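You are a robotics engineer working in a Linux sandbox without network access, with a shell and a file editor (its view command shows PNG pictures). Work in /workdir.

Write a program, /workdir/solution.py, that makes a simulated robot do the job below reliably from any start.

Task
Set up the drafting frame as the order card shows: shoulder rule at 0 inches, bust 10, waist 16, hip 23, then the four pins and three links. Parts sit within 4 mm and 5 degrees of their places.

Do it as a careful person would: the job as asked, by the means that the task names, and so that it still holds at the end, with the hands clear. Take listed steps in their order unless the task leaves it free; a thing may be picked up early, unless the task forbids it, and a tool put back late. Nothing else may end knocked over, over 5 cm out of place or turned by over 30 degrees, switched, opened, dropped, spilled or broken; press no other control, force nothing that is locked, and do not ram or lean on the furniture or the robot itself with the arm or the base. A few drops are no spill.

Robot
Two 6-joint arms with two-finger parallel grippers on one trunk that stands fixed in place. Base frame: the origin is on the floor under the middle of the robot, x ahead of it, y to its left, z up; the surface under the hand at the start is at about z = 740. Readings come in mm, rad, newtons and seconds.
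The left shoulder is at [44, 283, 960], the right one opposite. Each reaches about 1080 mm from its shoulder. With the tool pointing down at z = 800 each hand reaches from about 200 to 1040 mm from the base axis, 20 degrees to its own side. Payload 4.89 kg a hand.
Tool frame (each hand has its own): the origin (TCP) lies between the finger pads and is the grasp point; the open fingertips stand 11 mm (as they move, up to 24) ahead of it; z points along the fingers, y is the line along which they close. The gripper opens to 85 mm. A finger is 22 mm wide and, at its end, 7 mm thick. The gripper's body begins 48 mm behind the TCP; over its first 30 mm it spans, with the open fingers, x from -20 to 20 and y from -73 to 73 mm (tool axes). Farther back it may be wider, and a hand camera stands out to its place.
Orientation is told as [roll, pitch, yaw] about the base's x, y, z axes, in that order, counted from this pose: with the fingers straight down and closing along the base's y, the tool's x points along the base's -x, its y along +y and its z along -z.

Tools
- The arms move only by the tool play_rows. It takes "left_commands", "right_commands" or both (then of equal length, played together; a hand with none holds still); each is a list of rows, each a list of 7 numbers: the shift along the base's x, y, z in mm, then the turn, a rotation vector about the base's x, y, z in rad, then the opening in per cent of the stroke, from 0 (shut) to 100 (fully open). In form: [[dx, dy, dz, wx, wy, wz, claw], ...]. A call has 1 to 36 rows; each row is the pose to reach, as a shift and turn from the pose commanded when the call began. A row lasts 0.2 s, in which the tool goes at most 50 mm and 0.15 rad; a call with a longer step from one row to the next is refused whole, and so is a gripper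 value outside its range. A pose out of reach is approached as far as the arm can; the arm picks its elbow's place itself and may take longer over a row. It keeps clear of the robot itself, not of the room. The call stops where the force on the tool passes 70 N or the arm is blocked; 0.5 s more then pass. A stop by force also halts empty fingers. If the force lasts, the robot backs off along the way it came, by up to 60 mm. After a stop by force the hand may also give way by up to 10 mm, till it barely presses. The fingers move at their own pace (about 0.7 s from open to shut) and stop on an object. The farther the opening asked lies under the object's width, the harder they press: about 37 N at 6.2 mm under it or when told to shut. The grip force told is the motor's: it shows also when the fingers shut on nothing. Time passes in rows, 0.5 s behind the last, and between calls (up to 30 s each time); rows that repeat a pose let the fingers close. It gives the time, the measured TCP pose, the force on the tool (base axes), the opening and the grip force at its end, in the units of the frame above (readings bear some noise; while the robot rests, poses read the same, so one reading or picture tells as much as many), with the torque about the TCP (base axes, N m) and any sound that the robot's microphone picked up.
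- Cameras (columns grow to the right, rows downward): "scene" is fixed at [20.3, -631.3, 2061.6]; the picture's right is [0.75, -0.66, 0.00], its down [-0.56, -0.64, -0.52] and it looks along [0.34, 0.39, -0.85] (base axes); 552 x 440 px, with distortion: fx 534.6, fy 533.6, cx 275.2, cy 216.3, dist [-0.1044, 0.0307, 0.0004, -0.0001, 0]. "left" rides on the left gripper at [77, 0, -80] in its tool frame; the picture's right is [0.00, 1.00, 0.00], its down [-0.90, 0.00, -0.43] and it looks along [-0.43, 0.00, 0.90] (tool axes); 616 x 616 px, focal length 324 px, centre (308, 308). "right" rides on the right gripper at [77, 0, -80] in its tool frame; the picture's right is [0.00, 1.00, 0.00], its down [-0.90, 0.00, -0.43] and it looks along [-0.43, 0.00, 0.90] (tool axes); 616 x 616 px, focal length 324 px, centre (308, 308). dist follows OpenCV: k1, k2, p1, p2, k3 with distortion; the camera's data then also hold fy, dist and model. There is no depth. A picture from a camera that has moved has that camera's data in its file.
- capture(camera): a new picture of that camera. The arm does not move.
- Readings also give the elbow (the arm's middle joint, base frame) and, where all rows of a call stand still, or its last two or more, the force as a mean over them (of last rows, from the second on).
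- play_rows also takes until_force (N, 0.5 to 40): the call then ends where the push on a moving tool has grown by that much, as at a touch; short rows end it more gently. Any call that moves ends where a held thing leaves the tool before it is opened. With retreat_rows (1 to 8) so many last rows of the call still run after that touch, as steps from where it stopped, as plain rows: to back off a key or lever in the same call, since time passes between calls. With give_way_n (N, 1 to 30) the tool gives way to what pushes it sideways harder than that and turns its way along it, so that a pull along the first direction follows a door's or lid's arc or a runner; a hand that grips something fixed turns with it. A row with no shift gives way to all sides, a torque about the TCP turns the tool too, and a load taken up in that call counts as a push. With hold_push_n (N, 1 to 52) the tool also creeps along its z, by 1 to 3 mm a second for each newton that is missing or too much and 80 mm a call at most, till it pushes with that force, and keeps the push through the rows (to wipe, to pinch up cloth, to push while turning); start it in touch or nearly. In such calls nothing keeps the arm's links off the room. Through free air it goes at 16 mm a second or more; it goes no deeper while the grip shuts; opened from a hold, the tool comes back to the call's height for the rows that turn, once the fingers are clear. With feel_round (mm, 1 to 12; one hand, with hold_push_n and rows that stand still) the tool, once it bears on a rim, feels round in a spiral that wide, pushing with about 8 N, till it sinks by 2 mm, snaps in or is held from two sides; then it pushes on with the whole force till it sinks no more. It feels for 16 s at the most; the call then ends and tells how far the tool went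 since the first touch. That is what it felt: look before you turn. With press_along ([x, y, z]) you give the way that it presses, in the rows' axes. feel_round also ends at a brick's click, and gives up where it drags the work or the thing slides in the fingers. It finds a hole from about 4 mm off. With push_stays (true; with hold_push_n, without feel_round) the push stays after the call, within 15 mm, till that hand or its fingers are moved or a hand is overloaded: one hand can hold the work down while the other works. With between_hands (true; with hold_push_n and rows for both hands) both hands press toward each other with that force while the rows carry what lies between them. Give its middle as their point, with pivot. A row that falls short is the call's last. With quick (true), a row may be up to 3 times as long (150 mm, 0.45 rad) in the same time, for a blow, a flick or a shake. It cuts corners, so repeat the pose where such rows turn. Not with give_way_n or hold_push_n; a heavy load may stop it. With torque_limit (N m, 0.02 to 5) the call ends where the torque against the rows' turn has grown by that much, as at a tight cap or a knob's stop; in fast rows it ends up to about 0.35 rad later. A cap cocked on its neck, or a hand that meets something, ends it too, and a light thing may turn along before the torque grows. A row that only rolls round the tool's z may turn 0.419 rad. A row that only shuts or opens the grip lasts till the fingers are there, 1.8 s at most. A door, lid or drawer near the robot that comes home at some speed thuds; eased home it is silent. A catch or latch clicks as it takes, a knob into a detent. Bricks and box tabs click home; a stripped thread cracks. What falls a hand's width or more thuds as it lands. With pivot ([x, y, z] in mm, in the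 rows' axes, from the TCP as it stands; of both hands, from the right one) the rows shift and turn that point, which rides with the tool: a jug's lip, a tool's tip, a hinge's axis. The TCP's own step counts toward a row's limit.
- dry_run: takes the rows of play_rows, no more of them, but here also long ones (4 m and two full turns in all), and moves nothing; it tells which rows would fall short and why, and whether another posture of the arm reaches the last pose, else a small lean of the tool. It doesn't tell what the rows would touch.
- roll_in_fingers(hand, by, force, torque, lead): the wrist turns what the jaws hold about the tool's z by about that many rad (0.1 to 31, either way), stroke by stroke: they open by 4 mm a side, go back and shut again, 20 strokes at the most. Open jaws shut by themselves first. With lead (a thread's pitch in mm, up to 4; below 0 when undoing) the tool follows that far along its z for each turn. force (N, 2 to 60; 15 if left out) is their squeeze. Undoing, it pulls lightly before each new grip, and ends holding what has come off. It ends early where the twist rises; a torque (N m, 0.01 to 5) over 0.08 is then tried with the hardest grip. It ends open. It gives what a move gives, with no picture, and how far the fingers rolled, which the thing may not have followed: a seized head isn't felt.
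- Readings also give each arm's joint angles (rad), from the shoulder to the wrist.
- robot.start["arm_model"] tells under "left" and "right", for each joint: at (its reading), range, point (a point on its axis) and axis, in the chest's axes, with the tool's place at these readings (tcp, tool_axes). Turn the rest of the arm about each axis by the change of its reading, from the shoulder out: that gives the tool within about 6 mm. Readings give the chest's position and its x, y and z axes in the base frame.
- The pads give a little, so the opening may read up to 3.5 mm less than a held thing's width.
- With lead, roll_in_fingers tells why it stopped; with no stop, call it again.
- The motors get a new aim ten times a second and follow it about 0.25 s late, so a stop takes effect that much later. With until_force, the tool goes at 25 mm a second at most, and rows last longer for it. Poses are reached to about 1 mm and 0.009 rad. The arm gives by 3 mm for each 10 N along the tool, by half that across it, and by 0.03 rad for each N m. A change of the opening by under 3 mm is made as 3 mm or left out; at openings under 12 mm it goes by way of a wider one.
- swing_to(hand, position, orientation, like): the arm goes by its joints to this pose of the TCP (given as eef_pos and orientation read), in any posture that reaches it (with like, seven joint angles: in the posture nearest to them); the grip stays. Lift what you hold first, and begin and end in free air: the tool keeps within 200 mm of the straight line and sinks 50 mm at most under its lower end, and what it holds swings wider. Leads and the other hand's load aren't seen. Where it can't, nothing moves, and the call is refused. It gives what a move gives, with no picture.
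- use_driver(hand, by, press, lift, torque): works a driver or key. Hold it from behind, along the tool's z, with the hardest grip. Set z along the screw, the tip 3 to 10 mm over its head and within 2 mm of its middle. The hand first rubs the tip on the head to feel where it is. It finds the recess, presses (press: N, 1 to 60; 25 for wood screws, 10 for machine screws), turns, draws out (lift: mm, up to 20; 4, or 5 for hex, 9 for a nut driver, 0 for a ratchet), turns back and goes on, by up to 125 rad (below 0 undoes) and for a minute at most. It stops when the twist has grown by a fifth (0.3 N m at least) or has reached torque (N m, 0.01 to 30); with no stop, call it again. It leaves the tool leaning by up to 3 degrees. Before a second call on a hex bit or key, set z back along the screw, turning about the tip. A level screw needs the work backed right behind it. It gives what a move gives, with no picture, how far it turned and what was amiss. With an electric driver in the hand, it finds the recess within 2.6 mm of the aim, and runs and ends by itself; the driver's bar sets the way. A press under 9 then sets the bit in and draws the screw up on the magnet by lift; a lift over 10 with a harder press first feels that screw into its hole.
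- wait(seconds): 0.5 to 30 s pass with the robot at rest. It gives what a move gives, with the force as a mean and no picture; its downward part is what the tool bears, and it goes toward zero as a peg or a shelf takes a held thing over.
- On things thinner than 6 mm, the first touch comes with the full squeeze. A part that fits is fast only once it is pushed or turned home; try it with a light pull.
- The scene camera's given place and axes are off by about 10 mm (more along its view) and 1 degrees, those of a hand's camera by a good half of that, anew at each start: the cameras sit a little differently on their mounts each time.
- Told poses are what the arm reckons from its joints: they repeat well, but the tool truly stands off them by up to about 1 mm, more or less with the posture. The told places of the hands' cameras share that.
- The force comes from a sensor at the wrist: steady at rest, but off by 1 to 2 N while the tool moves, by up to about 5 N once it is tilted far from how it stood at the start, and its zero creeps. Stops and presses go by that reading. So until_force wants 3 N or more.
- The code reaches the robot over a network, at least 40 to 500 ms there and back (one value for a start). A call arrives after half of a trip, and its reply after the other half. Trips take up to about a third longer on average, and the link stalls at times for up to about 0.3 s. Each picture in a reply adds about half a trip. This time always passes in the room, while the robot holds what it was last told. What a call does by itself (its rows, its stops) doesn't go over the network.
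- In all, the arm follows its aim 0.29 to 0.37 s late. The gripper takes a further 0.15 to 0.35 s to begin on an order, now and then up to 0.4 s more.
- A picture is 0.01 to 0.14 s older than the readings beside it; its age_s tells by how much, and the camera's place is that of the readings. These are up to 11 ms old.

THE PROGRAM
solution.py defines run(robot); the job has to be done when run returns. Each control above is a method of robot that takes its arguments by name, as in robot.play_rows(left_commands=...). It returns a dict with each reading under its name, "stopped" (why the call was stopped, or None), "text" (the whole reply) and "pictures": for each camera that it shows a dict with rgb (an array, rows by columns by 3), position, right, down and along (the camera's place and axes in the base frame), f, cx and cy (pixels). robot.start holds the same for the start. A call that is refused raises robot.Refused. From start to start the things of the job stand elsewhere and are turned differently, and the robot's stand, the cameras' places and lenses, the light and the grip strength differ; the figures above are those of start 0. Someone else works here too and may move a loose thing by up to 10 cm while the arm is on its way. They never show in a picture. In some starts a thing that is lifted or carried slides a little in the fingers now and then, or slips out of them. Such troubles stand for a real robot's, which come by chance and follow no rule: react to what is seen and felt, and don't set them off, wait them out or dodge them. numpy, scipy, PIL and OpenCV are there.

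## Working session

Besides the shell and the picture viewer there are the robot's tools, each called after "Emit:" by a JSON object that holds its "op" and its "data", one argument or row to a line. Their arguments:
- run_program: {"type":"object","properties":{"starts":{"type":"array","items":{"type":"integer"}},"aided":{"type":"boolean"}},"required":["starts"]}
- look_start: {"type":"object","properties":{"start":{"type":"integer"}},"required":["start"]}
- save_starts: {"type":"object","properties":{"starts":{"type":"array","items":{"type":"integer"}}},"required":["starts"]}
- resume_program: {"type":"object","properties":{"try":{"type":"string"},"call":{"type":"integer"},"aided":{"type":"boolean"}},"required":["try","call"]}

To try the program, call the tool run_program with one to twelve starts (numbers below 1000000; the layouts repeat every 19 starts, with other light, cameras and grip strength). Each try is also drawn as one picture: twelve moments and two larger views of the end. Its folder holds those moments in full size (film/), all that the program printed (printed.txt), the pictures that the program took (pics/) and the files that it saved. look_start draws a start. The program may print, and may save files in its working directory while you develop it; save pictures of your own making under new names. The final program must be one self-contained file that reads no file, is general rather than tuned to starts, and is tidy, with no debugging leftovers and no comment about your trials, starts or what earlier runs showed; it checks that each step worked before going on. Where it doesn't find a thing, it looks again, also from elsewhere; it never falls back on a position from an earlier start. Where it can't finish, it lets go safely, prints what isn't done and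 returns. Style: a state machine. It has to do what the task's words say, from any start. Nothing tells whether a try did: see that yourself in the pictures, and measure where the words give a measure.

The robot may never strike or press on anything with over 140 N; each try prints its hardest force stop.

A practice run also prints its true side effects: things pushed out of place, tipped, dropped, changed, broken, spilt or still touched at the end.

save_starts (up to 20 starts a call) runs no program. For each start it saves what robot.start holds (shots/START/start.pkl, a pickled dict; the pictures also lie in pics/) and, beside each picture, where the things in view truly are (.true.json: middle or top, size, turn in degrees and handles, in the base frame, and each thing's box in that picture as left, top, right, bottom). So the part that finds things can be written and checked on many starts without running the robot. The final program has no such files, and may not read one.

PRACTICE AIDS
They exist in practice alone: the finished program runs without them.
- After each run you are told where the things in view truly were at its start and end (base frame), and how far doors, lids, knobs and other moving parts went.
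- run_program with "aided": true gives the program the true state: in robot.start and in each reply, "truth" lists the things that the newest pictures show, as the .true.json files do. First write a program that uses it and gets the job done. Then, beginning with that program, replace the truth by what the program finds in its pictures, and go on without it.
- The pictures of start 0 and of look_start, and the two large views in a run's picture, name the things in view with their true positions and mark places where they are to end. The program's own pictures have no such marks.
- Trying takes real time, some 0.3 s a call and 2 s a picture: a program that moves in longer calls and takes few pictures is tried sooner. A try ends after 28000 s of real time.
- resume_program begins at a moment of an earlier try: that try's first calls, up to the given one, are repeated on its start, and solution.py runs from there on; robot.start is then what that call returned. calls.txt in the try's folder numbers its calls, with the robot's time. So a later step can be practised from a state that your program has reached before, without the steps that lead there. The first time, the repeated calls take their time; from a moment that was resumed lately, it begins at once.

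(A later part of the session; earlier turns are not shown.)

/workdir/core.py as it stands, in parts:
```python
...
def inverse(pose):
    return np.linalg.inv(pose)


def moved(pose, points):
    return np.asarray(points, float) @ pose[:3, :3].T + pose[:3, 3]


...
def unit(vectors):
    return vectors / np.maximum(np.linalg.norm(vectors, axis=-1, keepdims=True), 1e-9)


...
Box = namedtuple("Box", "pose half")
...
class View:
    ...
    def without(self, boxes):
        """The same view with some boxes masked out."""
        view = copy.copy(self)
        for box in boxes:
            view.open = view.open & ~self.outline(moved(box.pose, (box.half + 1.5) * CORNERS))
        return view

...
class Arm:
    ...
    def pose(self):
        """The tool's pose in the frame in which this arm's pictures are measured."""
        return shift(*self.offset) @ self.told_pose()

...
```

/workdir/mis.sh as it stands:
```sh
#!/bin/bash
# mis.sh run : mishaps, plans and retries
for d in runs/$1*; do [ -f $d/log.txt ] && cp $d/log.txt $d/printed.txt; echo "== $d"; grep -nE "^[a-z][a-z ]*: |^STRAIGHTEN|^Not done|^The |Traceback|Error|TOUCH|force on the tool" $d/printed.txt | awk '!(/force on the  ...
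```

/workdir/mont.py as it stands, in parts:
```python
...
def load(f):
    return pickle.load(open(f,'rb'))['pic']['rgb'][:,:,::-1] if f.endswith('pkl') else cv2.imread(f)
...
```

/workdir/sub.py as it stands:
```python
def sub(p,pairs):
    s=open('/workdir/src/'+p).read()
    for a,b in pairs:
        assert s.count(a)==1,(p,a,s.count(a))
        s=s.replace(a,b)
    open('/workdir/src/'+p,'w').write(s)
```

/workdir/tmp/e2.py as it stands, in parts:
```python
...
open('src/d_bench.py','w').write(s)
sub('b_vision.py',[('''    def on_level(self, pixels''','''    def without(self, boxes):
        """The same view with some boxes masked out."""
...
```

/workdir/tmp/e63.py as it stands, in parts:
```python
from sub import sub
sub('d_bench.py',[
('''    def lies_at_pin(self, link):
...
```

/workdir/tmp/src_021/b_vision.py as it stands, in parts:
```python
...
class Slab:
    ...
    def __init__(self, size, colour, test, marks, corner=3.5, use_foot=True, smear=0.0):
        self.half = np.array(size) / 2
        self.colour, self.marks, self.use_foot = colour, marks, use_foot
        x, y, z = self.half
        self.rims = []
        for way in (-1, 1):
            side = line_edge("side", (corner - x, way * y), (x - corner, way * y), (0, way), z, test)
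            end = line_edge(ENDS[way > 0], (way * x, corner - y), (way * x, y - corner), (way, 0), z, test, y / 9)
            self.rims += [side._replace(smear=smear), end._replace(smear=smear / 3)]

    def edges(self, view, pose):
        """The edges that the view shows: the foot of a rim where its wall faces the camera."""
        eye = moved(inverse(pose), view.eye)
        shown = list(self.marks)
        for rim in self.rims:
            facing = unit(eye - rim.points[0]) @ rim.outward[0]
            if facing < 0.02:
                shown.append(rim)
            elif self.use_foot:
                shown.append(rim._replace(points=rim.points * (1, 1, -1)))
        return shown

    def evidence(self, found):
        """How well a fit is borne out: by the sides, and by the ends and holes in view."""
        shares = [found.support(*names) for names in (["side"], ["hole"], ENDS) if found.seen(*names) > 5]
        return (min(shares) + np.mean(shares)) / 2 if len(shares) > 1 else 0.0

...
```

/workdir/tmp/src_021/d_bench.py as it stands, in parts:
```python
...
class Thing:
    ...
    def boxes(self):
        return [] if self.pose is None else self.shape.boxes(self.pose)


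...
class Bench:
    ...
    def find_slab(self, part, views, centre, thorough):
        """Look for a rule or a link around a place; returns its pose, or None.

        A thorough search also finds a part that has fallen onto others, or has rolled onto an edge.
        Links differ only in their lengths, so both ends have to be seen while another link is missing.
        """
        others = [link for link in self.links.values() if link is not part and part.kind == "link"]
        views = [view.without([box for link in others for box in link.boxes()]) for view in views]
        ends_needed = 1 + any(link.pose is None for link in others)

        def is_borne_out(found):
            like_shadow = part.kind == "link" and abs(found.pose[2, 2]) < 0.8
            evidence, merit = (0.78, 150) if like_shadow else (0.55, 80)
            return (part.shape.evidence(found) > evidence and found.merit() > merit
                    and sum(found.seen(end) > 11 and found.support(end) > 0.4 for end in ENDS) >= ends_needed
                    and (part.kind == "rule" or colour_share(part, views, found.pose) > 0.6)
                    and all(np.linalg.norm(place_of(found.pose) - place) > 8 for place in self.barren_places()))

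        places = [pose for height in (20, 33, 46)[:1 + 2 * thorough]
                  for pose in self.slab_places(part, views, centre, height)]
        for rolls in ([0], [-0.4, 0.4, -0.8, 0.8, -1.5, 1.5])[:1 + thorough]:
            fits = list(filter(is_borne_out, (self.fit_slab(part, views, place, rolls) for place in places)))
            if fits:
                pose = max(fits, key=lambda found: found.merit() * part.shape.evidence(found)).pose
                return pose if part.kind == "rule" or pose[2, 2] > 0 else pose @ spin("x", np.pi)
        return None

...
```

```bash
cd /workdir && cat crop.py | head -30; python3 crop.py 021_start126 2 500 25 810,-383,764 198 197 && cp tmp/m.png tmp/m1.png; python3 crop.py 021_start126 2 500 25 634,-383,764 197 196; cat t21.py
```

```text
# crop.py run cols size half_mm x,y,z n...  : crops around a world point; env OV=1 draws known things
import sys,os
from off import *
p=np.array(list(map(float,sys.argv[5].split(',')))); ims=[]; S=int(sys.argv[3])
for n in sys.argv[6:]:
    run=sys.argv[1]
    if ':' in n: run,n=n.split(':')
    v=rload(run,int(n)); c,d=v.project(p); r=float(sys.argv[4])*v.focal/d; k=S/(2*r)
    M=np.array([[k,0,S/2-k*c[0]],[0,k,S/2-k*c[1]]]); im=cv2.warpAffine(np.ascontiguousarray(v.rgb[:,:,::-1]),M,(S,S),flags=cv2.INTER_CUBIC)
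    if os.environ.get('OV'):
        L=[(t.shape,t.pose) for t in v.B.things() if t.pose is not None]
        if v.d['held'] is not None: L.append((shape_of(v.B,v.d['part']),v.d['tool']@v.d['held']))
        for s,q in L:
            for e in s.edges(v,q):
                if len(e.points):
                    for u in v.project(moved(q,e.points))[0]: cv2.circle(im,tuple(int(x) for x in np.clip(M@(*u,1),-1e4,1e4)),1,(0,255,0),-1)
    cv2.putText(im,'%s %s %s'%(run[-7:],n,v.d['state']),(3,14),0,.45,(0,255,255),1); ims.append(im)
mont(ims,'tmp/m.png',int(sys.argv[2]))
# slab finding benchmark over saved FIND pairs
import os; os.environ['OMP_NUM_THREADS']=os.environ['OPENBLAS_NUM_THREADS']='1'
from off import *
import sys,re
from multiprocessing import Pool
cv2.setNumThreads(1)
KIND=os.environ.get('KIND','')
def one(run):
    txt=open(run+'/printed.txt').read(); out=[]; seen=set()
    for m in re.finditer(r'FIND ([a-z ]+) t=\d+\n((?:(?:.*play.*\n)*   \[view \d+ \w+\]\n   \[view \d+ \w+\]\n(?:    update.*\n(?:      .*\n)*)+)+)',txt):
      ns=list(map(int,re.findall(r'view (\d+)',m.group(2))))[:6]
      if KIND and (KIND=='rule')!=('rule' in m.group(1)): continue
      for i in range(0,len(ns),2):
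        vs=[rload(run,n) for n in ns[i:i+2]]; B=vs[0].B
        if vs[0].d['truth'] is None: continue
        a,b=[v.on_level(v.centre+(0,-87),B.table()+15) for v in vs]; centre=(a+b)/2
        key=(m.group(1).split()[1],tuple(np.round(centre[:2]/40)),str([np.round(np.array(t['centre'])/10) for t in vs[0].d['truth'] if t['name'].endswith('link' if 'rule' not in m.group(1) else 'rule')]))
        if key in seen: continue
        seen.add(key)
        sought=list((B.rules if 'rule' in m.group(1) else B.links).values())
        fallen=next((p for p in sought if p.name==m.group(1)),None)
        for p in sought:
            if not p.placed: p.pose=None
        t=time.time(); B.update_slabs(vs,centre,fallen); s=''
        for p in sought:
            if p.placed: continue
            T=[t for v in vs for t in v.d['truth'] if p.name in t['name']]
            near=T and np.linalg.norm(np.array(T[0]['centre'][:2])-centre[:2])<150
            if p.pose is not None:
                e=np.linalg.norm(place_of(p.pose)-T[0]['centre']) if T else 99
                tl=np.degrees(np.arccos(min(1,abs(p.pose[2,2]))))-(min(T[0]['tilt'],180-T[0]['tilt']) if T else 0)
                if e>4.5 or abs(tl)>2: s+=p.name[:2]+'!!%.0f/%.0f,'%(e,tl)
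            elif near: s+=p.name[:2]+'MISS%s,'%('*' if p is fallen else '')
        out.append('%s[%s]'%(ns[i],s) if s else '.')
    return run[5:]+' '+' '.join(out)
for r in Pool(2).imap(one,sorted(sum((glob.glob('runs/'+a+'*') for a in sys.argv[1:]),[]))): print(r,flush=True)
```

View /workdir/tmp/m.png

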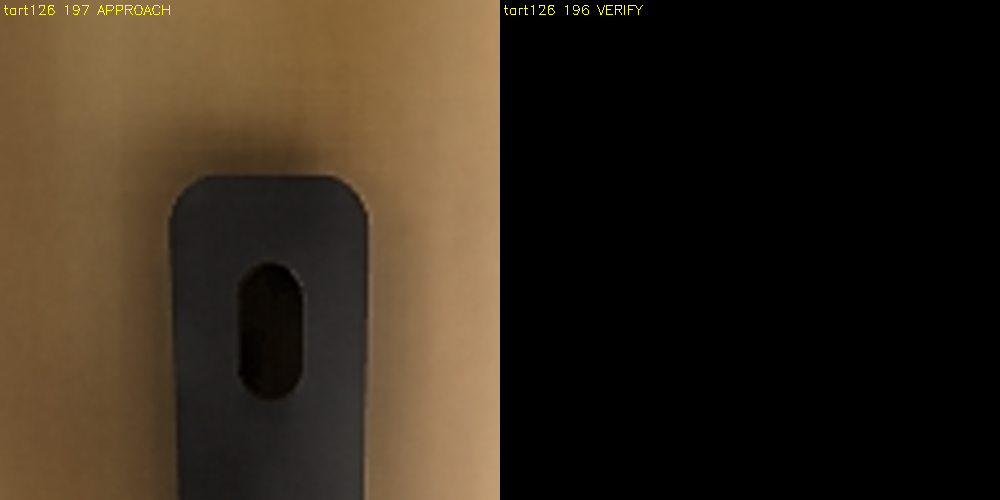

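```bash
cd /workdir && (KIND=link python3 t21.py 020 021 > tmp/b_link_before.txt 2>&1); cat > tmp/e65.py <<'EOF'
from sub import sub
sub('b_vision.py',[
("""        self.colour, self.marks, self.use_foot = colour, marks, use_foot
""","""        self.colour, self.marks, self.corner, self.use_foot = colour, marks, corner, use_foot
"""),
("""        eye = moved(inverse(pose), view.eye)
        shown = list(self.marks)
""","""        eye = moved(inverse(pose), view.eye)
        if self.use_foot and abs(pose[2, 1]) > 0.85:
            return self.outline_on_edge(eye)
        shown = list(self.marks)
"""),
("""    def evidence(self, found):
        \"\"\"How well a fit is borne out: by the sides""","""    def outline_on_edge(self, eye):
        \"\"\"The outline of a slab that stands on a long side; its ends are seen across their rounded corners.\"\"\"
        x, y, z = self.half
        shown = []
        for way, side, end in zip((-1, 1), self.rims[::2], self.rims[1::2]):
            shown += [side._replace(points=side.points * (1, 1, face), outward=side.outward + (0, 0, face))
                      for face in (-1, 1) if (way * eye[1] > y) != (face * eye[2] > z)]
            outward = way * unit(np.array([abs(eye[1]), (way * x - eye[0]) * np.sign(eye[1]), 0]))
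            middle = np.sign(outward) * (self.half - self.corner) + self.corner * outward
            points = middle + np.linspace((0, 0, 1 - z), (0, 0, z - 1), 14)
            shown.append(end._replace(points=points, tangents=0 * points + (0, 0, 1), outward=0 * points + outward))
        return shown

    def evidence(self, found):
        \"\"\"How well a fit is borne out: by the sides"""),
])
EOF
PYTHONPATH=. python3 tmp/e65.py && python3 build.py && python3 t43.py 021_start126:199:short 021_start126:201:short 021_start126:203:short| cut -c1-220; cat tmp/b_link_before.txt
```

```text
021_start126:199:short [([722.0, -391.0, 766.0], 11.0, 90)]
   1 [ 721.1 -390.4  764.3] rpy [-90.04   0.19  11.15] far end:28/0.93 near end:14/1.00 side:228/1.00 m266 ev0.96 col0.78 gap -0.9
   1 [ 721.1 -390.4  764.3] rpy [-90.09   0.19  11.15] far end:28/0.93 near end:14/1.00 side:228/1.00 m266 ev0.96 col0.78 gap -0.9
   1 [ 721.1 -390.4  764.3] rpy [89.91  0.19 11.15] far end:28/0.93 near end:14/1.00 side:228/1.00 m266 ev0.96 col0.78 gap -0.9
021_start126:201:short [([722.0, -391.0, 766.0], 11.0, 90)]
   1 [ 721.3 -390.2  764.1] rpy [90.15  0.32 11.22] far end:28/1.00 near end:28/1.00 side:236/1.00 m292 ev1.00 col0.86 gap -1.3
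   1 [ 721.3 -390.2  764.1] rpy [-89.75   0.32  11.22] far end:28/1.00 near end:28/1.00 side:236/1.00 m290 ev1.00 col0.82 gap -1.3
   1 [ 721.3 -390.2  764.1] rpy [-89.76   0.32  11.23] far end:28/1.00 near end:28/1.00 side:236/1.00 m292 ev1.00 col0.82 gap -1.3
021_start126:203:short [([722.0, -391.0, 766.0], 11.0, 90)]
   1 [ 721.  -390.5  763.6] rpy [89.88 -0.4  11.15] far end:28/1.00 near end:14/1.00 side:169/1.00 m211 ev1.00 col0.97 gap -1.8
   1 [ 721.  -390.5  763.6] rpy [-89.44  -0.35  11.14] far end:28/1.00 near end:14/1.00 side:169/1.00 m211 ev1.00 col0.97 gap -1.8
   1 [ 721.  -390.5  763.5] rpy [-89.37  -0.33  11.14] far end:28/1.00 near end:14/1.00 side:169/1.00 m211 ev1.00 col0.97 gap -1.8
020_start118 . . . . . . . .
020_start119 . . .
020_start120 . . .
020_start121 . . . 87[sh!!7/2,] . . . . . .
020_start122 . . .
020_start123 . . . 124[loMISS,meMISS,shMISS,] 140[meMISS,] . . . 187[loMISS,] . . .
020_start124 . . . .
021_start125 
021_start126 . . . . . . 147[loMISS,] . 199[shMISS*,] 201[shMISS*,] 203[shMISS*,]
021_start127 
021_start128 
021_start129 
021_start130 
021_start131 . . 84[meMISS,] . 118[meMISS,] . . . .
021_start132 
021_start133 
021_start134 
021_start135 
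021_start136 
```

```bash
cd /workdir && ./mis.sh 021 >/dev/null; ls runs | cut -d_ -f1 | uniq -c | tr '\n' ' '; time (KIND=link python3 t21.py 016 017 018 019 020 021 > tmp/b_link_after.txt 2>&1); cat tmp/b_link_after.txt
```

```text
      1 002       1 003       1 004       1 005       1 006       4 007       1 008       8 009       8 010      12 011       1 013       1 014       1 015       8 016       8 017       1 018       1 019       7 020      12 021 016_start100 . 80[loMISS,meMISS,] . . 99[lo!!1/-3,]
016_start101 . . . . . . .
016_start102 
016_start103 . . . .
016_start104 . . . . . . . . . . . . . . . . 208[lo!!2/57,] . . . 230[me!!23/63,] 247[shMISS*,] . 251[shMISS*,] 279[shMISS*,] . . . . .
016_start105 . . . .
016_start106 . . . . . . . 155[me!!1/-5,] . . .
016_start107 . . 96[meMISS,] . . . 134[lo!!1/-3,] . . . 158[sh!!10/-3,] . . . 275[sh!!20/-0,] . .
017_start108 . . . . . . . 163[loMISS,meMISS,shMISS,]
017_start109 . . .
017_start110 . .
017_start111 . 44[lo!!1/7,] . . . . .
017_start112 
017_start113 . . .
017_start114 52[sh!!1/7,] .
017_start115 . . . . 98[lo!!4/6,] .
018_start116 . . . 110[lo!!1/11,] 120[loMISS,] 162[loMISS,] . . 241[meMISS,shMISS,] . . . . . . . 392[shMISS*,] . 396[sh!!8/0,]
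019_start117 . . . .
020_start118 . . . . . . . .
020_start119 . . .
020_start120 . . .
020_start121 . . . 87[sh!!7/2,] . . . . . .
020_start122 . . .
020_start123 . . . 124[loMISS,meMISS,shMISS,] 140[meMISS,] . . . 187[loMISS,] . . .
020_start124 . . . .
021_start125 . . 97[loMISS,] . .
021_start126 . . . . . . 147[loMISS,] . . . .
021_start127 . 102[lo!!1/-2,]
021_start128 . . . . .
021_start129 . . . . . .
021_start130 . 79[loMISS,] . 105[loMISS,] . . .
021_start131 . . 84[meMISS,] . 118[meMISS,] . . . .
021_start132 . . . . . . . . . . .
021_start133 . .
021_start134 . . . .
021_start135 . . . . . . . . . . . 252[sh!!3/-3,] .
021_start136 . . . .
real	9m28.321s
user	18m14.144s
sys	0m4.260s
```

```bash
cd /workdir && python3 t43.py 016_start104:208:long 016_start104:230:medium 016_start104:247:short 016_start104:251:short 018_start116:392:short 018_start116:396:short 016_start107:275:short| cut -c1-220; RAW=1 python3 show.py 016_start104 3 500 208 230 231 247 251 252
```

```text
016_start104:208:long [([873.0, 177.0, 778.0], 100.0, 4)]
   0 [872.9 176.4 781.5] rpy [-62.76   1.91 100.8 ] far end:14/1.00 near end:28/1.00 side:355/0.93 m345 ev0.95 col0.99 gap -3.5
   0 [873.7 176.9 776.9] rpy [ -9.65   4.31 100.29] far end:9/0.78 near end:39/0.97 side:348/0.82 m268 ev0.85 col0.99 gap -4.0
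   0 [873.1 177.2 780. ] rpy [-60.84   2.87 100.6 ] far end:14/1.00 near end:28/1.00 side:355/0.93 m347 ev0.95 col0.99 gap -4.3
016_start104:230:medium [([886.0, -191.0, 778.0], -67.0, 0)]
   0 [ 884.8 -190.3  776.2] rpy [ -0.08  -0.27 114.19] far end:41/0.78 near end:34/0.91 side:276/0.78 m203 ev0.79 col0.93 gap -2.4
   0 [ 872.  -173.9  792.3] rpy [-63.6    2.52 113.24] far end:14/0.29 near end:28/0.79 side:269/0.87 m207 ev0.68 col0.92 gap -1.1
   0 [ 873.6 -176.9  791.3] rpy [-62.58   0.92 113.75] far end:14/0.71 near end:28/1.00 side:270/0.86 m228 ev0.87 col0.91 gap -1.7
016_start104:247:short [([872.0, -25.0, 787.0], -107.0, 1)]
   1 [852.1 252.5 737.1] rpy [35.18  4.35 96.41] near end:23/0.39 side:99/0.87 m68 ev0.51 col0.55 gap -18.1
   1 [829.1 197.3 791.9] rpy [73.82  4.11 96.49] near end:14/0.93 side:108/0.79 m74 ev0.82 col0.49 gap 10.3
016_start104:251:short [([872.0, -25.0, 787.0], -107.0, 1)]
   1 [840.5 245.4 759.6] rpy [81.17  2.8  97.05] far end:14/1.00 near end:28/0.86 side:109/0.83 m105 ev0.85 col0.51 gap -7.0
018_start116:392:short [([719.0, 26.0, 787.0], 75.0, 0)]
   0 [719.2  26.8 787.9] rpy [-39.19   0.12  74.24] near end:10/0.50 side:185/0.91 m153 ev0.60 col1.00 gap -3.2
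   0 [719.5  25.2 785.9] rpy [-0.05  0.42 74.24] far end:1/1.00 near end:5/0.80 side:186/0.92 m162 ev0.86 col0.99 gap -3.9
   0 [719.5  25.2 785.8] rpy [-0.05  0.45 74.24] far end:1/1.00 near end:5/0.80 side:186/0.92 m162 ev0.86 col0.99 gap -3.9
   1 [720.1  25.3 788.5] rpy [31.96  0.39 74.18] far end:6/0.67 near end:2/0.50 side:186/0.94 m164 ev0.70 col1.00 gap -4.5
   1 [720.1  25.4 788.5] rpy [31.8   0.41 74.19] far end:6/0.67 near end:2/0.50 side:186/0.94 m166 ev0.70 col1.00 gap -4.5
018_start116:396:short [([719.0, 26.0, 787.0], 75.0, 0)]
   0 [719.2  25.  786.3] rpy [ 0.1   0.35 74.13] far end:1/1.00 near end:8/0.88 side:184/0.95 m171 ev0.90 col1.00 gap -3.3
   0 [719.2  25.  786.3] rpy [ 0.07  0.35 74.13] far end:1/1.00 near end:8/0.88 side:184/0.95 m171 ev0.90 col1.00 gap -3.3
   0 [717.1  18.7 787.4] rpy [ 0.01  0.01 74.43] near end:20/0.50 side:188/0.78 m106 ev0.57 col0.96 gap -1.7
016_start107:275:short [([769.0, -202.0, 779.0], 43.0, 7)]
   0 [ 772.4 -206.9  760.3] rpy [-0.05  6.9  39.46] near end:32/0.88 side:91/0.96 m107 ev0.90 col0.95 gap -7.0
   0 [ 766.8 -209.3  767.3] rpy [-0.13  8.78 39.07] near end:30/0.80 side:96/0.93 m100 ev0.83 col0.94 gap -5.9
   0 [ 765.7 -208.5  771.9] rpy [ 0.14  6.69 39.72] near end:29/0.83 side:90/0.86 m83 ev0.83 col0.93 gap 2.1
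```

View /workdir/tmp/m.png

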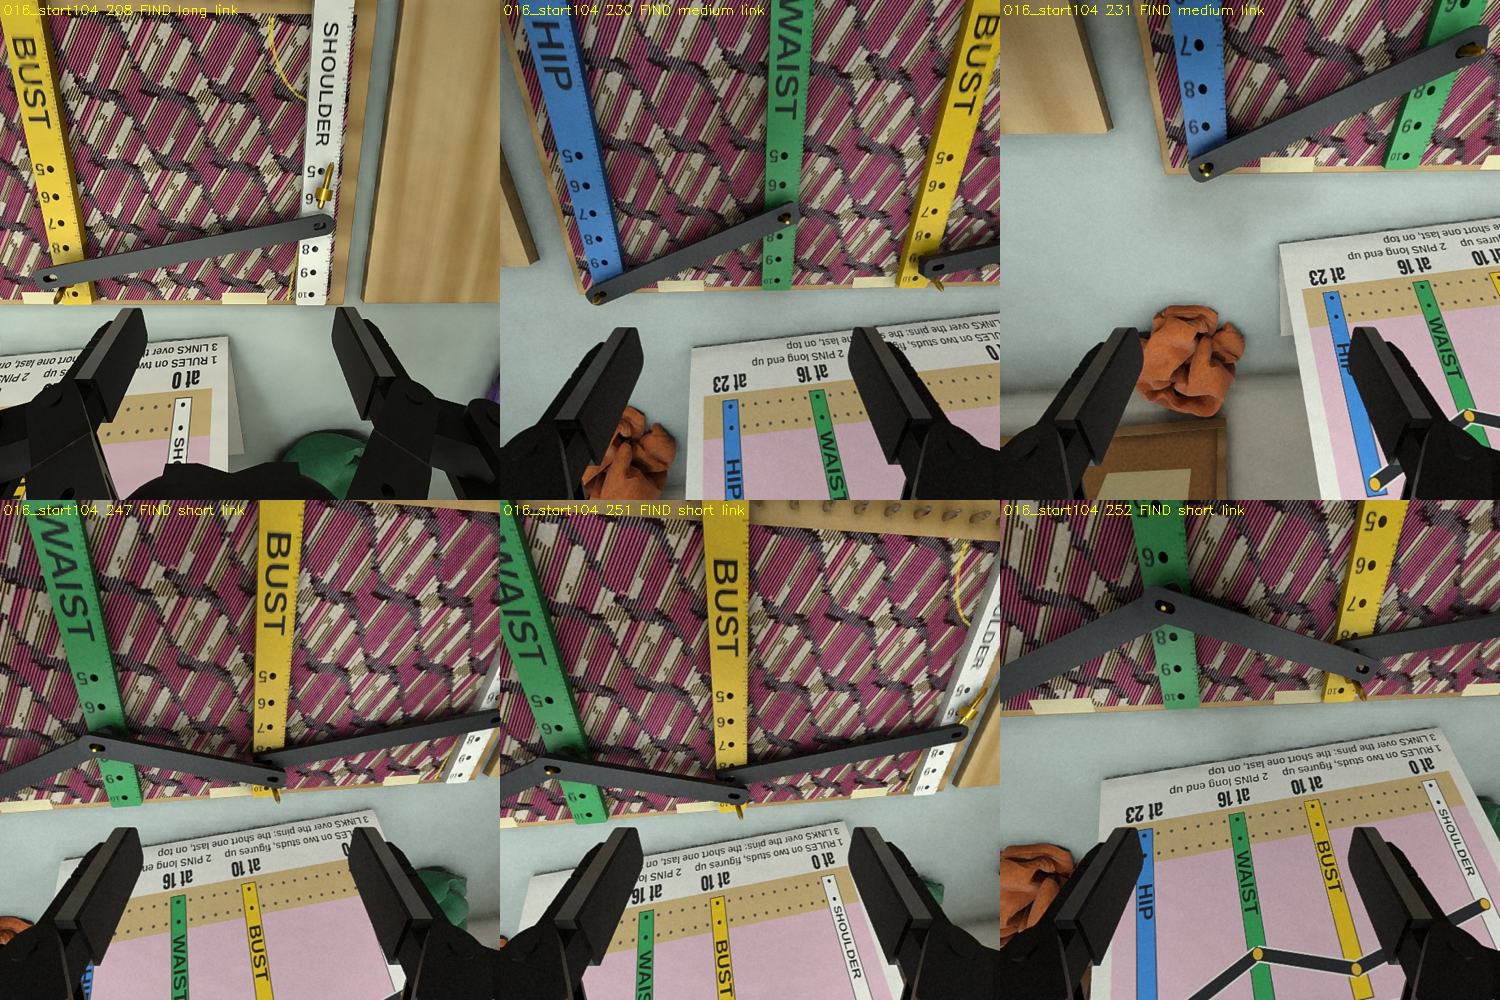

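```bash
cd /workdir && sed -i 's/abs(pose\[2, 1\]) > 0.85:/abs(pose[2, 1]) > 0.97:/' src/b_vision.py && python3 build.py && python3 t43.py 016_start104:208:long 016_start104:230:medium 021_start126:199:short 021_start126:201:short 021_start126:203:short | cut -c1-220; (KIND=link python3 t21.py 016_start104 016_start107 017_start111 017_start114 017_start115 018 021_start126 021_start135 2>&1)
```

```text
016_start104:208:long [([873.0, 177.0, 778.0], 100.0, 4)]
   0 [873.7 176.9 777. ] rpy [ -9.89   4.35 100.28] far end:9/0.89 near end:39/0.97 side:348/0.84 m282 ev0.87 col0.99 gap -4.0
   0 [873.7 176.9 776.9] rpy [ -9.65   4.31 100.29] far end:9/0.78 near end:39/0.97 side:348/0.82 m268 ev0.85 col0.99 gap -4.0
   0 [872.  173.5 788.5] rpy [-65.16   4.29 100.31] far end:23/0.57 near end:46/0.46 side:357/0.91 m294 ev0.60 col0.97 gap -3.2
   1 [873.  177.9 781.7] rpy [ 38.4    3.93 100.36] far end:15/0.67 near end:32/0.44 side:357/0.93 m306 ev0.61 col0.99 gap -3.7
   1 [873.1 177.8 781.4] rpy [ 37.58   3.91 100.37] far end:15/0.67 near end:32/0.44 side:357/0.93 m308 ev0.62 col0.99 gap -3.8
   1 [797.8 345.8 770.6] rpy [-48.35  -1.38  -0.72] far end:6/0.50 near end:6/0.67 side:170/0.94 m150 ev0.67 col0.75 gap 4.8
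   1 [872.1 177.4 784.5] rpy [-62.62   4.2  100.33] far end:22/0.55 near end:46/0.35 side:354/0.92 m282 ev0.54 col0.98 gap -5.0
016_start104:230:medium [([886.0, -191.0, 778.0], -67.0, 0)]
   0 [ 884.8 -190.3  776.2] rpy [ -0.08  -0.27 114.19] far end:41/0.78 near end:34/0.91 side:276/0.78 m203 ev0.79 col0.93 gap -2.4
   0 [ 884.7 -190.1  776.3] rpy [  0.01  -0.07 114.13] far end:40/0.80 near end:34/0.91 side:277/0.77 m199 ev0.79 col0.93 gap -2.0
021_start126:199:short [([722.0, -391.0, 766.0], 11.0, 90)]
   1 [ 721.1 -390.4  764.3] rpy [-90.04   0.19  11.15] far end:28/0.93 near end:14/1.00 side:228/1.00 m266 ev0.96 col0.78 gap -0.9
   1 [ 721.1 -390.4  764.3] rpy [-90.09   0.19  11.15] far end:28/0.93 near end:14/1.00 side:228/1.00 m266 ev0.96 col0.78 gap -0.9
   1 [ 721.1 -390.4  764.3] rpy [89.91  0.19 11.15] far end:28/0.93 near end:14/1.00 side:228/1.00 m266 ev0.96 col0.78 gap -0.9
021_start126:201:short [([722.0, -391.0, 766.0], 11.0, 90)]
   1 [ 721.3 -390.2  764.1] rpy [90.15  0.32 11.22] far end:28/1.00 near end:28/1.00 side:236/1.00 m292 ev1.00 col0.86 gap -1.3
   1 [ 721.3 -390.2  764.1] rpy [-89.75   0.32  11.22] far end:28/1.00 near end:28/1.00 side:236/1.00 m290 ev1.00 col0.82 gap -1.3
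   1 [ 721.3 -390.2  764.1] rpy [-89.72   0.32  11.22] far end:28/1.00 near end:28/1.00 side:236/1.00 m292 ev1.00 col0.82 gap -1.3
021_start126:203:short [([722.0, -391.0, 766.0], 11.0, 90)]
   1 [ 721.  -390.5  763.6] rpy [89.88 -0.4  11.15] far end:28/1.00 near end:14/1.00 side:169/1.00 m211 ev1.00 col0.97 gap -1.8
   1 [ 721.  -390.5  763.6] rpy [-89.44  -0.35  11.14] far end:28/1.00 near end:14/1.00 side:169/1.00 m211 ev1.00 col0.97 gap -1.8
   1 [ 721.  -390.5  763.5] rpy [-89.37  -0.33  11.14] far end:28/1.00 near end:14/1.00 side:169/1.00 m211 ev1.00 col0.97 gap -1.8
016_start104 . . . . . . . . . . . . . . . . 208[loMISS*,] . . . . 247[shMISS*,] . 251[shMISS*,] 279[shMISS*,] . . . . .
016_start107 . . 96[meMISS,] . . . 134[lo!!1/-3,] . . . 158[sh!!10/-3,] . . . 275[sh!!20/-0,] . .
017_start111 . 44[lo!!1/7,] . . . . .
017_start114 52[sh!!1/7,] .
017_start115 . . . . 98[lo!!4/6,] .
018_start116 . . . 110[lo!!1/11,] 120[loMISS,] 162[loMISS,] . . 241[meMISS,shMISS,] . . . . . . . 392[shMISS*,] . 396[shMISS*,]
021_start126 . . . . . . 147[loMISS,] . . . .
021_start135 . . . . . . . . . . . 252[sh!!3/-3,] .
```

```bash
cd /workdir && cat > tmp/e66.py <<'EOF'
from sub import sub
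sub('d_bench.py',[
("""        views = [view.without([box for link in others for box in link.boxes()]) for view in views]
""","""        masks = [Box(box.pose, box.half - (30 * link.placed, 0, 0)) for link in others for box in link.boxes()]
        views = [view.without(masks) for view in views]
"""),
("""        Links differ only in their lengths, so both ends have to be seen while another link is missing.
""","""        Links differ only in their lengths, so both ends have to be seen while another link is missing.
        The known links are masked out, all but those of their ends on which this one may lie.
"""),
])
EOF
PYTHONPATH=. python3 tmp/e66.py && python3 build.py && python3 t43.py 016_start104:247:short 016_start104:251:short 016_start104:279:short 018_start116:392:short 018_start116:396:short | cut -c1-200
```

```text
016_start104:247:short [([872.0, -25.0, 787.0], -107.0, 1)]
   0 [869.7 -24.5 785.7] rpy [ 0.01  0.71 73.97] far end:22/0.77 near end:28/0.79 side:225/0.84 m183 ev0.80 col0.97 gap -2.5
016_start104:251:short [([872.0, -25.0, 787.0], -107.0, 1)]
   0 [870.1 -24.2 785.7] rpy [-0.65  0.61 74.05] far end:26/0.81 near end:21/0.90 side:226/0.82 m179 ev0.83 col0.97 gap -2.6
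   0 [870.  -24.2 785.8] rpy [-0.15  0.38 74.14] far end:26/0.88 near end:21/0.90 side:227/0.82 m184 ev0.84 col0.97 gap -1.9
016_start104:279:short [([872.0, -25.0, 787.0], -107.0, 1)]
   0 [871.3 -26.1 787.8] rpy [-0.01  0.01 73.64] far end:31/1.00 near end:15/0.93 side:224/0.76 m162 ev0.82 col0.94 gap -0.9
   0 [871.7 -25.9 787. ] rpy [-0.62  0.45 73.48] far end:32/1.00 near end:15/1.00 side:223/0.77 m166 ev0.83 col0.94 gap -2.5
018_start116:392:short [([719.0, 26.0, 787.0], 75.0, 0)]
   0 [719.8  26.4 785.8] rpy [-0.07  0.13 74.19] far end:31/0.65 near end:33/0.61 side:212/0.90 m186 ev0.69 col0.96 gap -3.5
   0 [719.8  26.4 785.8] rpy [-0.06  0.13 74.2 ] far end:31/0.61 near end:33/0.61 side:212/0.90 m184 ev0.68 col0.96 gap -3.5
018_start116:396:short [([719.0, 26.0, 787.0], 75.0, 0)]
   0 [719.3  24.4 789.3] rpy [-0.19 -2.82 73.82] far end:38/0.55 near end:30/0.53 side:218/0.71 m98 ev0.59 col0.96 gap -4.3
   0 [719.3  25.4 786.3] rpy [ 0.09  0.22 74.16] far end:31/0.61 near end:29/0.55 side:212/0.92 m188 ev0.67 col0.97 gap -3.1
```

```bash
cd /workdir && cat > tmp/card.py <<'EOF'
import json,glob,numpy as np
for s in range(19):
    T={}
    for f in glob.glob('shots/%d/pics/*.true.json'%s)+glob.glob('shots/%d/*.true.json'%s):
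        d=json.load(open(f))
        for t in (d if isinstance(d,list) else d.get('things',[])): T[t['name']]=t
    if s==0: print(list(T)); print([v for k,v in T.items() if 'card' in k or 'board' in k])
    b=[v for k,v in T.items() if 'board' in k]; c=[v for k,v in T.items() if 'card' in k]
    if b and c: print(s,b[0].get('centre'),b[0].get('yaw'),c[0].get('centre'),c[0].get('yaw'),c[0].get('size'))
EOF
python3 tmp/card.py; sed -n 110,217p src/a_geometry.py; cat src/c_arm.py
```

```text
['drafting board', 'white shoulder rule', 'width pin', 'yellow bust rule', 'green waist rule', 'blue hip rule', 'long link', 'short link', 'medium link', 'order card', 'link board', 'rule board']
[{'name': 'drafting board', 'centre': [609.0, 44.0, 754.0], 'size': [665.0, 355.0, 29.0], 'yaw': -91.0, 'tilt': 0, 'foot_top_z': [740.0, 769.0], 'box': [0, 0, 531, 339]}, {'name': 'order card', 'centre': [912.0, 65.0, 873.0], 'size': [420.0, 193.0, 265.0], 'yaw': -90.0, 'tilt': 0, 'foot_top_z': [740.0, 1005.0], 'box': [0, 347, 382, 616]}, {'name': 'link board', 'centre': [600.0, -403.0, 748.0], 'size': [190.0, 310.0, 16.0], 'yaw': -90.0, 'tilt': 0, 'foot_top_z': [740.0, 756.0]}, {'name': 'rule board', 'centre': [609.0, 529.0, 746.0], 'size': [230.0, 350.0, 12.0], 'yaw': -83.0, 'tilt': 0, 'foot_top_z': [740.0, 752.0], 'box': [494, 0, 616, 341]}]
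0 [609.0, 44.0, 754.0] -91.0 [912.0, 65.0, 873.0] -90.0 [420.0, 193.0, 265.0]
8 [663.0, -50.0, 754.0] -87.0 [984.0, -19.0, 873.0] -92.0 [420.0, 193.0, 265.0]
    return vectors / np.maximum(np.linalg.norm(vectors, axis=-1, keepdims=True), 1e-9)


def distance(first, second):
    return float(np.linalg.norm(place_of(first) - place_of(second)))


def ramp(value, zero, one):
    return np.clip((value - zero) / (one - zero), 0, 1)


def station_y(inches):
    return (11.5 - inches) * INCH


Box = namedtuple("Box", "pose half")
CORNERS = np.array(list(itertools.product((-1, 1), repeat=3)))


def depth_outside(boxes, points, wider=0.0):
    """How far each point lies outside the nearest box (below 0 inside one)."""
    least = np.full(len(points), 1e3)
    for box in boxes:
        local = (points - box.pose[:3, 3]) @ box.pose[:3, :3]
        grown = box.half + wider * (np.abs(box.pose[2, :3]) < 0.7)
        least = np.minimum(least, (np.abs(local) - grown).max(axis=1))
    return least


def hidden_by(boxes, eye, points):
    """Which points cannot be seen from the eye because a box is in between."""
    ends = points - 1.5 * unit(points - eye)
    hidden = np.zeros(len(points), bool)
    for box in boxes:
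        back = inverse(box.pose)
        start = moved(back, eye)
        way = moved(back, ends) - start
        way[np.abs(way) < 1e-9] = 1e-9
        low, high = (-box.half - start) / way, (box.half - start) / way
        enter, leave = np.minimum(low, high).max(axis=1), np.maximum(low, high).min(axis=1)
        hidden |= (enter < leave) & (enter < 1) & (leave > 0)
    return hidden


# ------------------------------------------------------------------ the hand

DOWN = np.diag([-1.0, 1.0, -1.0, 1.0])
CAMERA_MOUNT = shift(76.8, 0, -80.5) @ spin("y", -25.5 * DEGREE) @ spin("z", np.pi / 2)
FULL_GAP = 85.0
PAD_HALF = 11.0


def pointing_down(yaw=0.0, lean=0.0):
    """A tool orientation; with a lean above 0 the fingers point away from the camera."""
    return spin("z", yaw) @ spin("y", -lean) @ DOWN


def fingertip(gap):
    """How far the fingertips stand ahead of the TCP."""
    return float(np.interp(gap, (0, 16, 32, 51, 68, 85), (23.7, 24.0, 23.3, 21.0, 17.0, 10.8)))


def frustum(front, back):
    """The corners of a solid between two rectangles, each (x from, x to, y from, y to, z)."""
    return np.array([[[(x, y, face[4]) for y in face[2:4]] for x in face[:2]]
                     for face in (front, back)], float)


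def hand_solids(gap):
    """The hand as convex solids in the tool frame, each with the room that it should keep."""
    tip, pad = fingertip(gap), gap / 2
    elbow_y, elbow_z = np.interp(gap, (0, 32, 85), (61, 67, 68)), np.interp(gap, (0, 32, 85), (-62, -72, -90))
    finger = [
        (frustum((-11, 11, pad, pad + 7, tip), (-11, 11, pad, pad + 7, tip - 38)), 0.8),
        (frustum((-11, 11, pad + 7, pad + 12, tip - 6), (-11, 11, pad + 7, pad + 14, tip - 40)), 1.0),
        (frustum((-15, 15, pad + 1, pad + 20, tip - 36), (-16, 16, pad + 1, pad + 33, tip - 46)), 3.0),
        (frustum((-19, 19, pad + 1, pad + 33, tip - 46), (-19, 19, 5, elbow_y, elbow_z)), 4.0),
    ]
    body = [
        (frustum((-19, 19, -22, 22, -46), (-19, 19, -42, 42, -85)), 4.0),
        (frustum((-38, 38, -16, 16, -100), (-42, 42, -18, 18, -290)), 5.0),
        (frustum((-16, 16, -38, 38, -100), (-18, 18, -42, 42, -290)), 5.0),
        (frustum((-55, -30, -20, 20, -80), (-55, -30, -20, 20, -120)), 5.0),
        (frustum((62, 92, -18, 18, -82), (62, 100, -18, 18, -114)), 6.0),
    ]
    return finger + [(corners * (1, -1, 1), room) for corners, room in finger] + body


def surface_points(corners, spacing):
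    """Points all over the faces of an eight-cornered solid."""
    points, on_face = corners, np.zeros((1, 1, 1), bool)
    for axis in range(3):
        first, last = np.take(points, [0], axis), np.take(points, [1], axis)
        count = int(np.linalg.norm(last - first, axis=-1).max() / spacing) + 2
        share = np.linspace(0, 1, count).reshape([-1 if k == axis else 1 for k in range(4)])
        points = first + share * (last - first)
        on_face = on_face | (share[..., 0] % 1 == 0)
    return points[on_face]


@functools.lru_cache(maxsize=None)
def hand_points(gap):
    """Points on the hand in the tool frame, and the room that each should keep."""
    groups = [(surface_points(corners, 6.0 if room < 2 else 13.0), room)
              for corners, room in hand_solids(gap)]
    return (np.vstack([points for points, _ in groups]),
            np.concatenate([np.full(len(points), room) for points, room in groups]))


# ------------------------------------------------------------------ the arms

class Arm:
    """One arm: its reach, its moves and its camera."""

    def __init__(self, robot, side):
        self.robot, self.side = robot, side
        self.sign = 1 if side == "left" else -1
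        self.reading = robot.start
        self.opening = FULL_GAP
        self.correction = np.eye(4)
        self.board = None
        self.offset = np.zeros(3)
        self.aim = self.told_pose()
        model = robot.start["arm_model"][side]
        points = np.array(model["point"]) + robot.start["chest position"]
        across = np.array(model["axis"][1])

        def span(first, second):
            way = points[second] - points[first]
            return np.linalg.norm(way - across * (way @ across))

        self.base = points[0]
        self.sideways = (points[5] - points[0]) @ across
        self.upper_arm, self.forearm = span(1, 3), span(3, 4)
        self.wrist = abs((points[6] - points[5]) @ model["axis"][5])
        self.tool_length = 100 + np.linalg.norm(np.array(model["tcp"]) - model["point"][6])

    # What the arm reads

    def told_pose(self):
        pose = shift(*self.reading[self.side + "_eef_pos"])
        pose[:3, :3] = Rotation.from_euler("xyz", self.reading[self.side + "_orientation"]).as_matrix()
        return pose @ DOWN

    def pose(self):
        """The tool's pose in the frame in which this arm's pictures are measured."""
        return shift(*self.offset) @ self.told_pose()

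    def commanded(self):
        return shift(*self.offset) @ self.aim

    def gap(self):
        return self.reading[self.side + "_finger_gap"]

    def look(self):
        """Take a picture.  The told places of tool and camera are averaged against their noise."""
        view = View(self.robot.capture(camera=self.side)["pictures"][self.side], self.gap())
        self.offset = (place_of(view.tool) - place_of(self.told_pose())) / 2
        view.told[:3, 3] -= self.offset
        view.remount(self.correction)
        return view

    # What the arm can reach

    def posture(self, pose):
        """The reach to spare (mm), the last joint's angle, the wrist's height and its skew."""
        along = pose[:3, 2]
        wrist = place_of(pose) - self.tool_length * along
        out = wrist - self.base
        azimuth = (np.arctan2(out[1], out[0])
                   - np.arcsin(np.clip(self.sideways / np.hypot(*out[:2]), -1, 1)))
        across = np.array([-np.sin(azimuth), np.cos(azimuth), 0])
        link = unit(np.cross(along, across))
        out = out - self.wrist * link - self.sideways * across
        roll = np.arctan2(np.cross(link, -pose[:3, 0]) @ -along, link @ -pose[:3, 0])
        spare = min(self.upper_arm + self.forearm - np.linalg.norm(out), np.cross(out, across)[2] - 160)
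        return spare, roll, self.base[2] + out[2], abs(along @ across)

    def spare_reach(self, pose):
        """The least margin at a pose (about mm): to the reach, the wrist's stops, the table and the other arm."""
        spare, roll, height, skew = self.posture(pose)
        x, y, _ = moved(pose, (0, 0, -self.tool_length))
        return min(spare, 300 * (2.92 - abs(roll)), 600 * (0.94 - skew),
                   height - NOMINAL_TABLE - 119, 0.75 * x + self.sign * y - 24)

    def yaw_and_tilt(self, pose):
        """An orientation as a tilt (rotation vector) after a yaw within the last joint's range."""
        axis = np.cross([0, 0, -1], pose[:3, 2])
        tilt = unit(axis) * np.arccos(np.clip(-pose[2, 2], -1, 1))
        yaw = heading(twist([0, 0, 0, *-tilt]) @ pose @ DOWN)
        out = place_of(pose) - self.base
        near = np.arctan2(out[1], out[0]) + self.posture(pose)[1]
        return near + wrapped(yaw - near), tilt

    # Moving

    def play(self, poses, **options):
        """Go through poses, one a row.  Returns why the arm stopped early, or None."""
        poses = [shift(*-self.offset) @ pose for pose in poses]
        while poses:
            rows, turned = [], 0.0
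            for before, pose in zip([self.aim] + poses, poses[:36]):
                turned += np.linalg.norm(turn_between(before, pose))
                if turned < 2.9:
                    rows.append([*(place_of(pose) - place_of(self.aim)), *turn_between(self.aim, pose),
                                 100 * self.opening / FULL_GAP])
            self.reading = self.robot.play_rows(**{self.side + "_commands": np.array(rows).tolist()}, **options)
            way, poses = [self.aim] + poses[:len(rows)], poses[len(rows):]
            here = self.told_pose()
            self.aim = way[-1]
            if self.reading["stopped"] or distance(self.aim, here) > 8:
                stages = [blend(a, b, share) for a, b in zip(way, way[1:]) for share in np.linspace(0, 1, 11)]
                self.aim = min(stages, key=lambda stage: distance(stage, here)
                               + 100 * np.linalg.norm(turn_between(stage, here)))
                if distance(self.aim, here) > 2:
                    self.aim = placed_at(self.aim, place_of(here))
                return self.reading["stopped"] or "fell short"
        return None

    def follow(self, way, speed=45.0, turn_speed=0.13, **options):
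        """Go along a list of poses at a speed (mm and rad a row), easing in and out."""
        way = [self.commanded()] + list(way)
        rows = np.cumsum([0] + [max(distance(a, b) / speed, np.linalg.norm(turn_between(a, b)) / turn_speed, 1e-6)
                                for a, b in zip(way, way[1:])])
        count = int(np.ceil(rows[-1])) + (rows[-1] > 2)
        pace = np.ones(count)
        if rows[-1] > 2:
            pace[[0, -1]] = 0.5
        stops = np.interp(pace.cumsum() / pace.sum() * rows[-1], rows, np.arange(len(way)))
        index = np.minimum(stops.astype(int), len(way) - 2)
        return self.play([blend(way[i], way[i + 1], stop - i) for i, stop in zip(index, stops)], **options)

    def go(self, pose, speed=45.0, **options):
        return self.follow([pose], speed, **options)

    def feel(self, pose, force):
        """Go slowly toward a pose until the push grows by a force.  True if it touched."""
        return bool(self.go(pose, speed=4.0, until_force=force))

    def trim(self):
        """In free air: take part of the difference between aim and reading as lasting."""
        self.aim = blend(self.aim, self.told_pose(), 0.35)

    def settle(self, pose, points, tolerance):
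        """Bring points of the tool frame to their level places at a pose, in spite of joint friction.

        Returns why the arm stopped early, or None.
        """
        stopped = self.go(pose, speed=10.0)
        for attempt in range(4):
            error = np.linalg.norm((moved(self.pose(), points) - moved(pose, points))[:, :2], axis=1).max()
            if stopped or error < tolerance * (1 + 0.2 * attempt):
                break
            self.trim()
            loosened = raised(pose, 4) @ twist([1, 1, 0, *(0.012 * (-1) ** attempt * np.ones(3))])
            stopped = self.play([loosened, loosened, pose])
        return stopped

    def set_gap(self, gap):
        if abs(gap - self.opening) > 0.5:
            self.opening = gap
            self.play([self.commanded()] * 2)

    def view_pose(self, target, range_, yaw=0.0, lean=-10 * DEGREE, roll=0.0, above=15 * DEGREE):
        """A reachable pose that shows a target at a range, so far above the picture's middle."""
        out = unit((np.asarray(target) - self.base) * (1, 1, 0))
        for nearer, stretch in itertools.product((1.0, 0.8), np.arange(0, 46, 7.5) * DEGREE):
            tool = (twist([0, 0, 0, *(stretch * np.cross(out, [0, 0, 1]))])
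                    @ pointing_down(yaw, lean) @ spin("x", roll))
            sight = moved(CAMERA_MOUNT, nearer * range_ * np.array([0, -np.sin(above), np.cos(above)]))
            tool = placed_at(tool, target - moved(tool, sight))
            if self.spare_reach(tool) > 15:
                return tool
        return None
```

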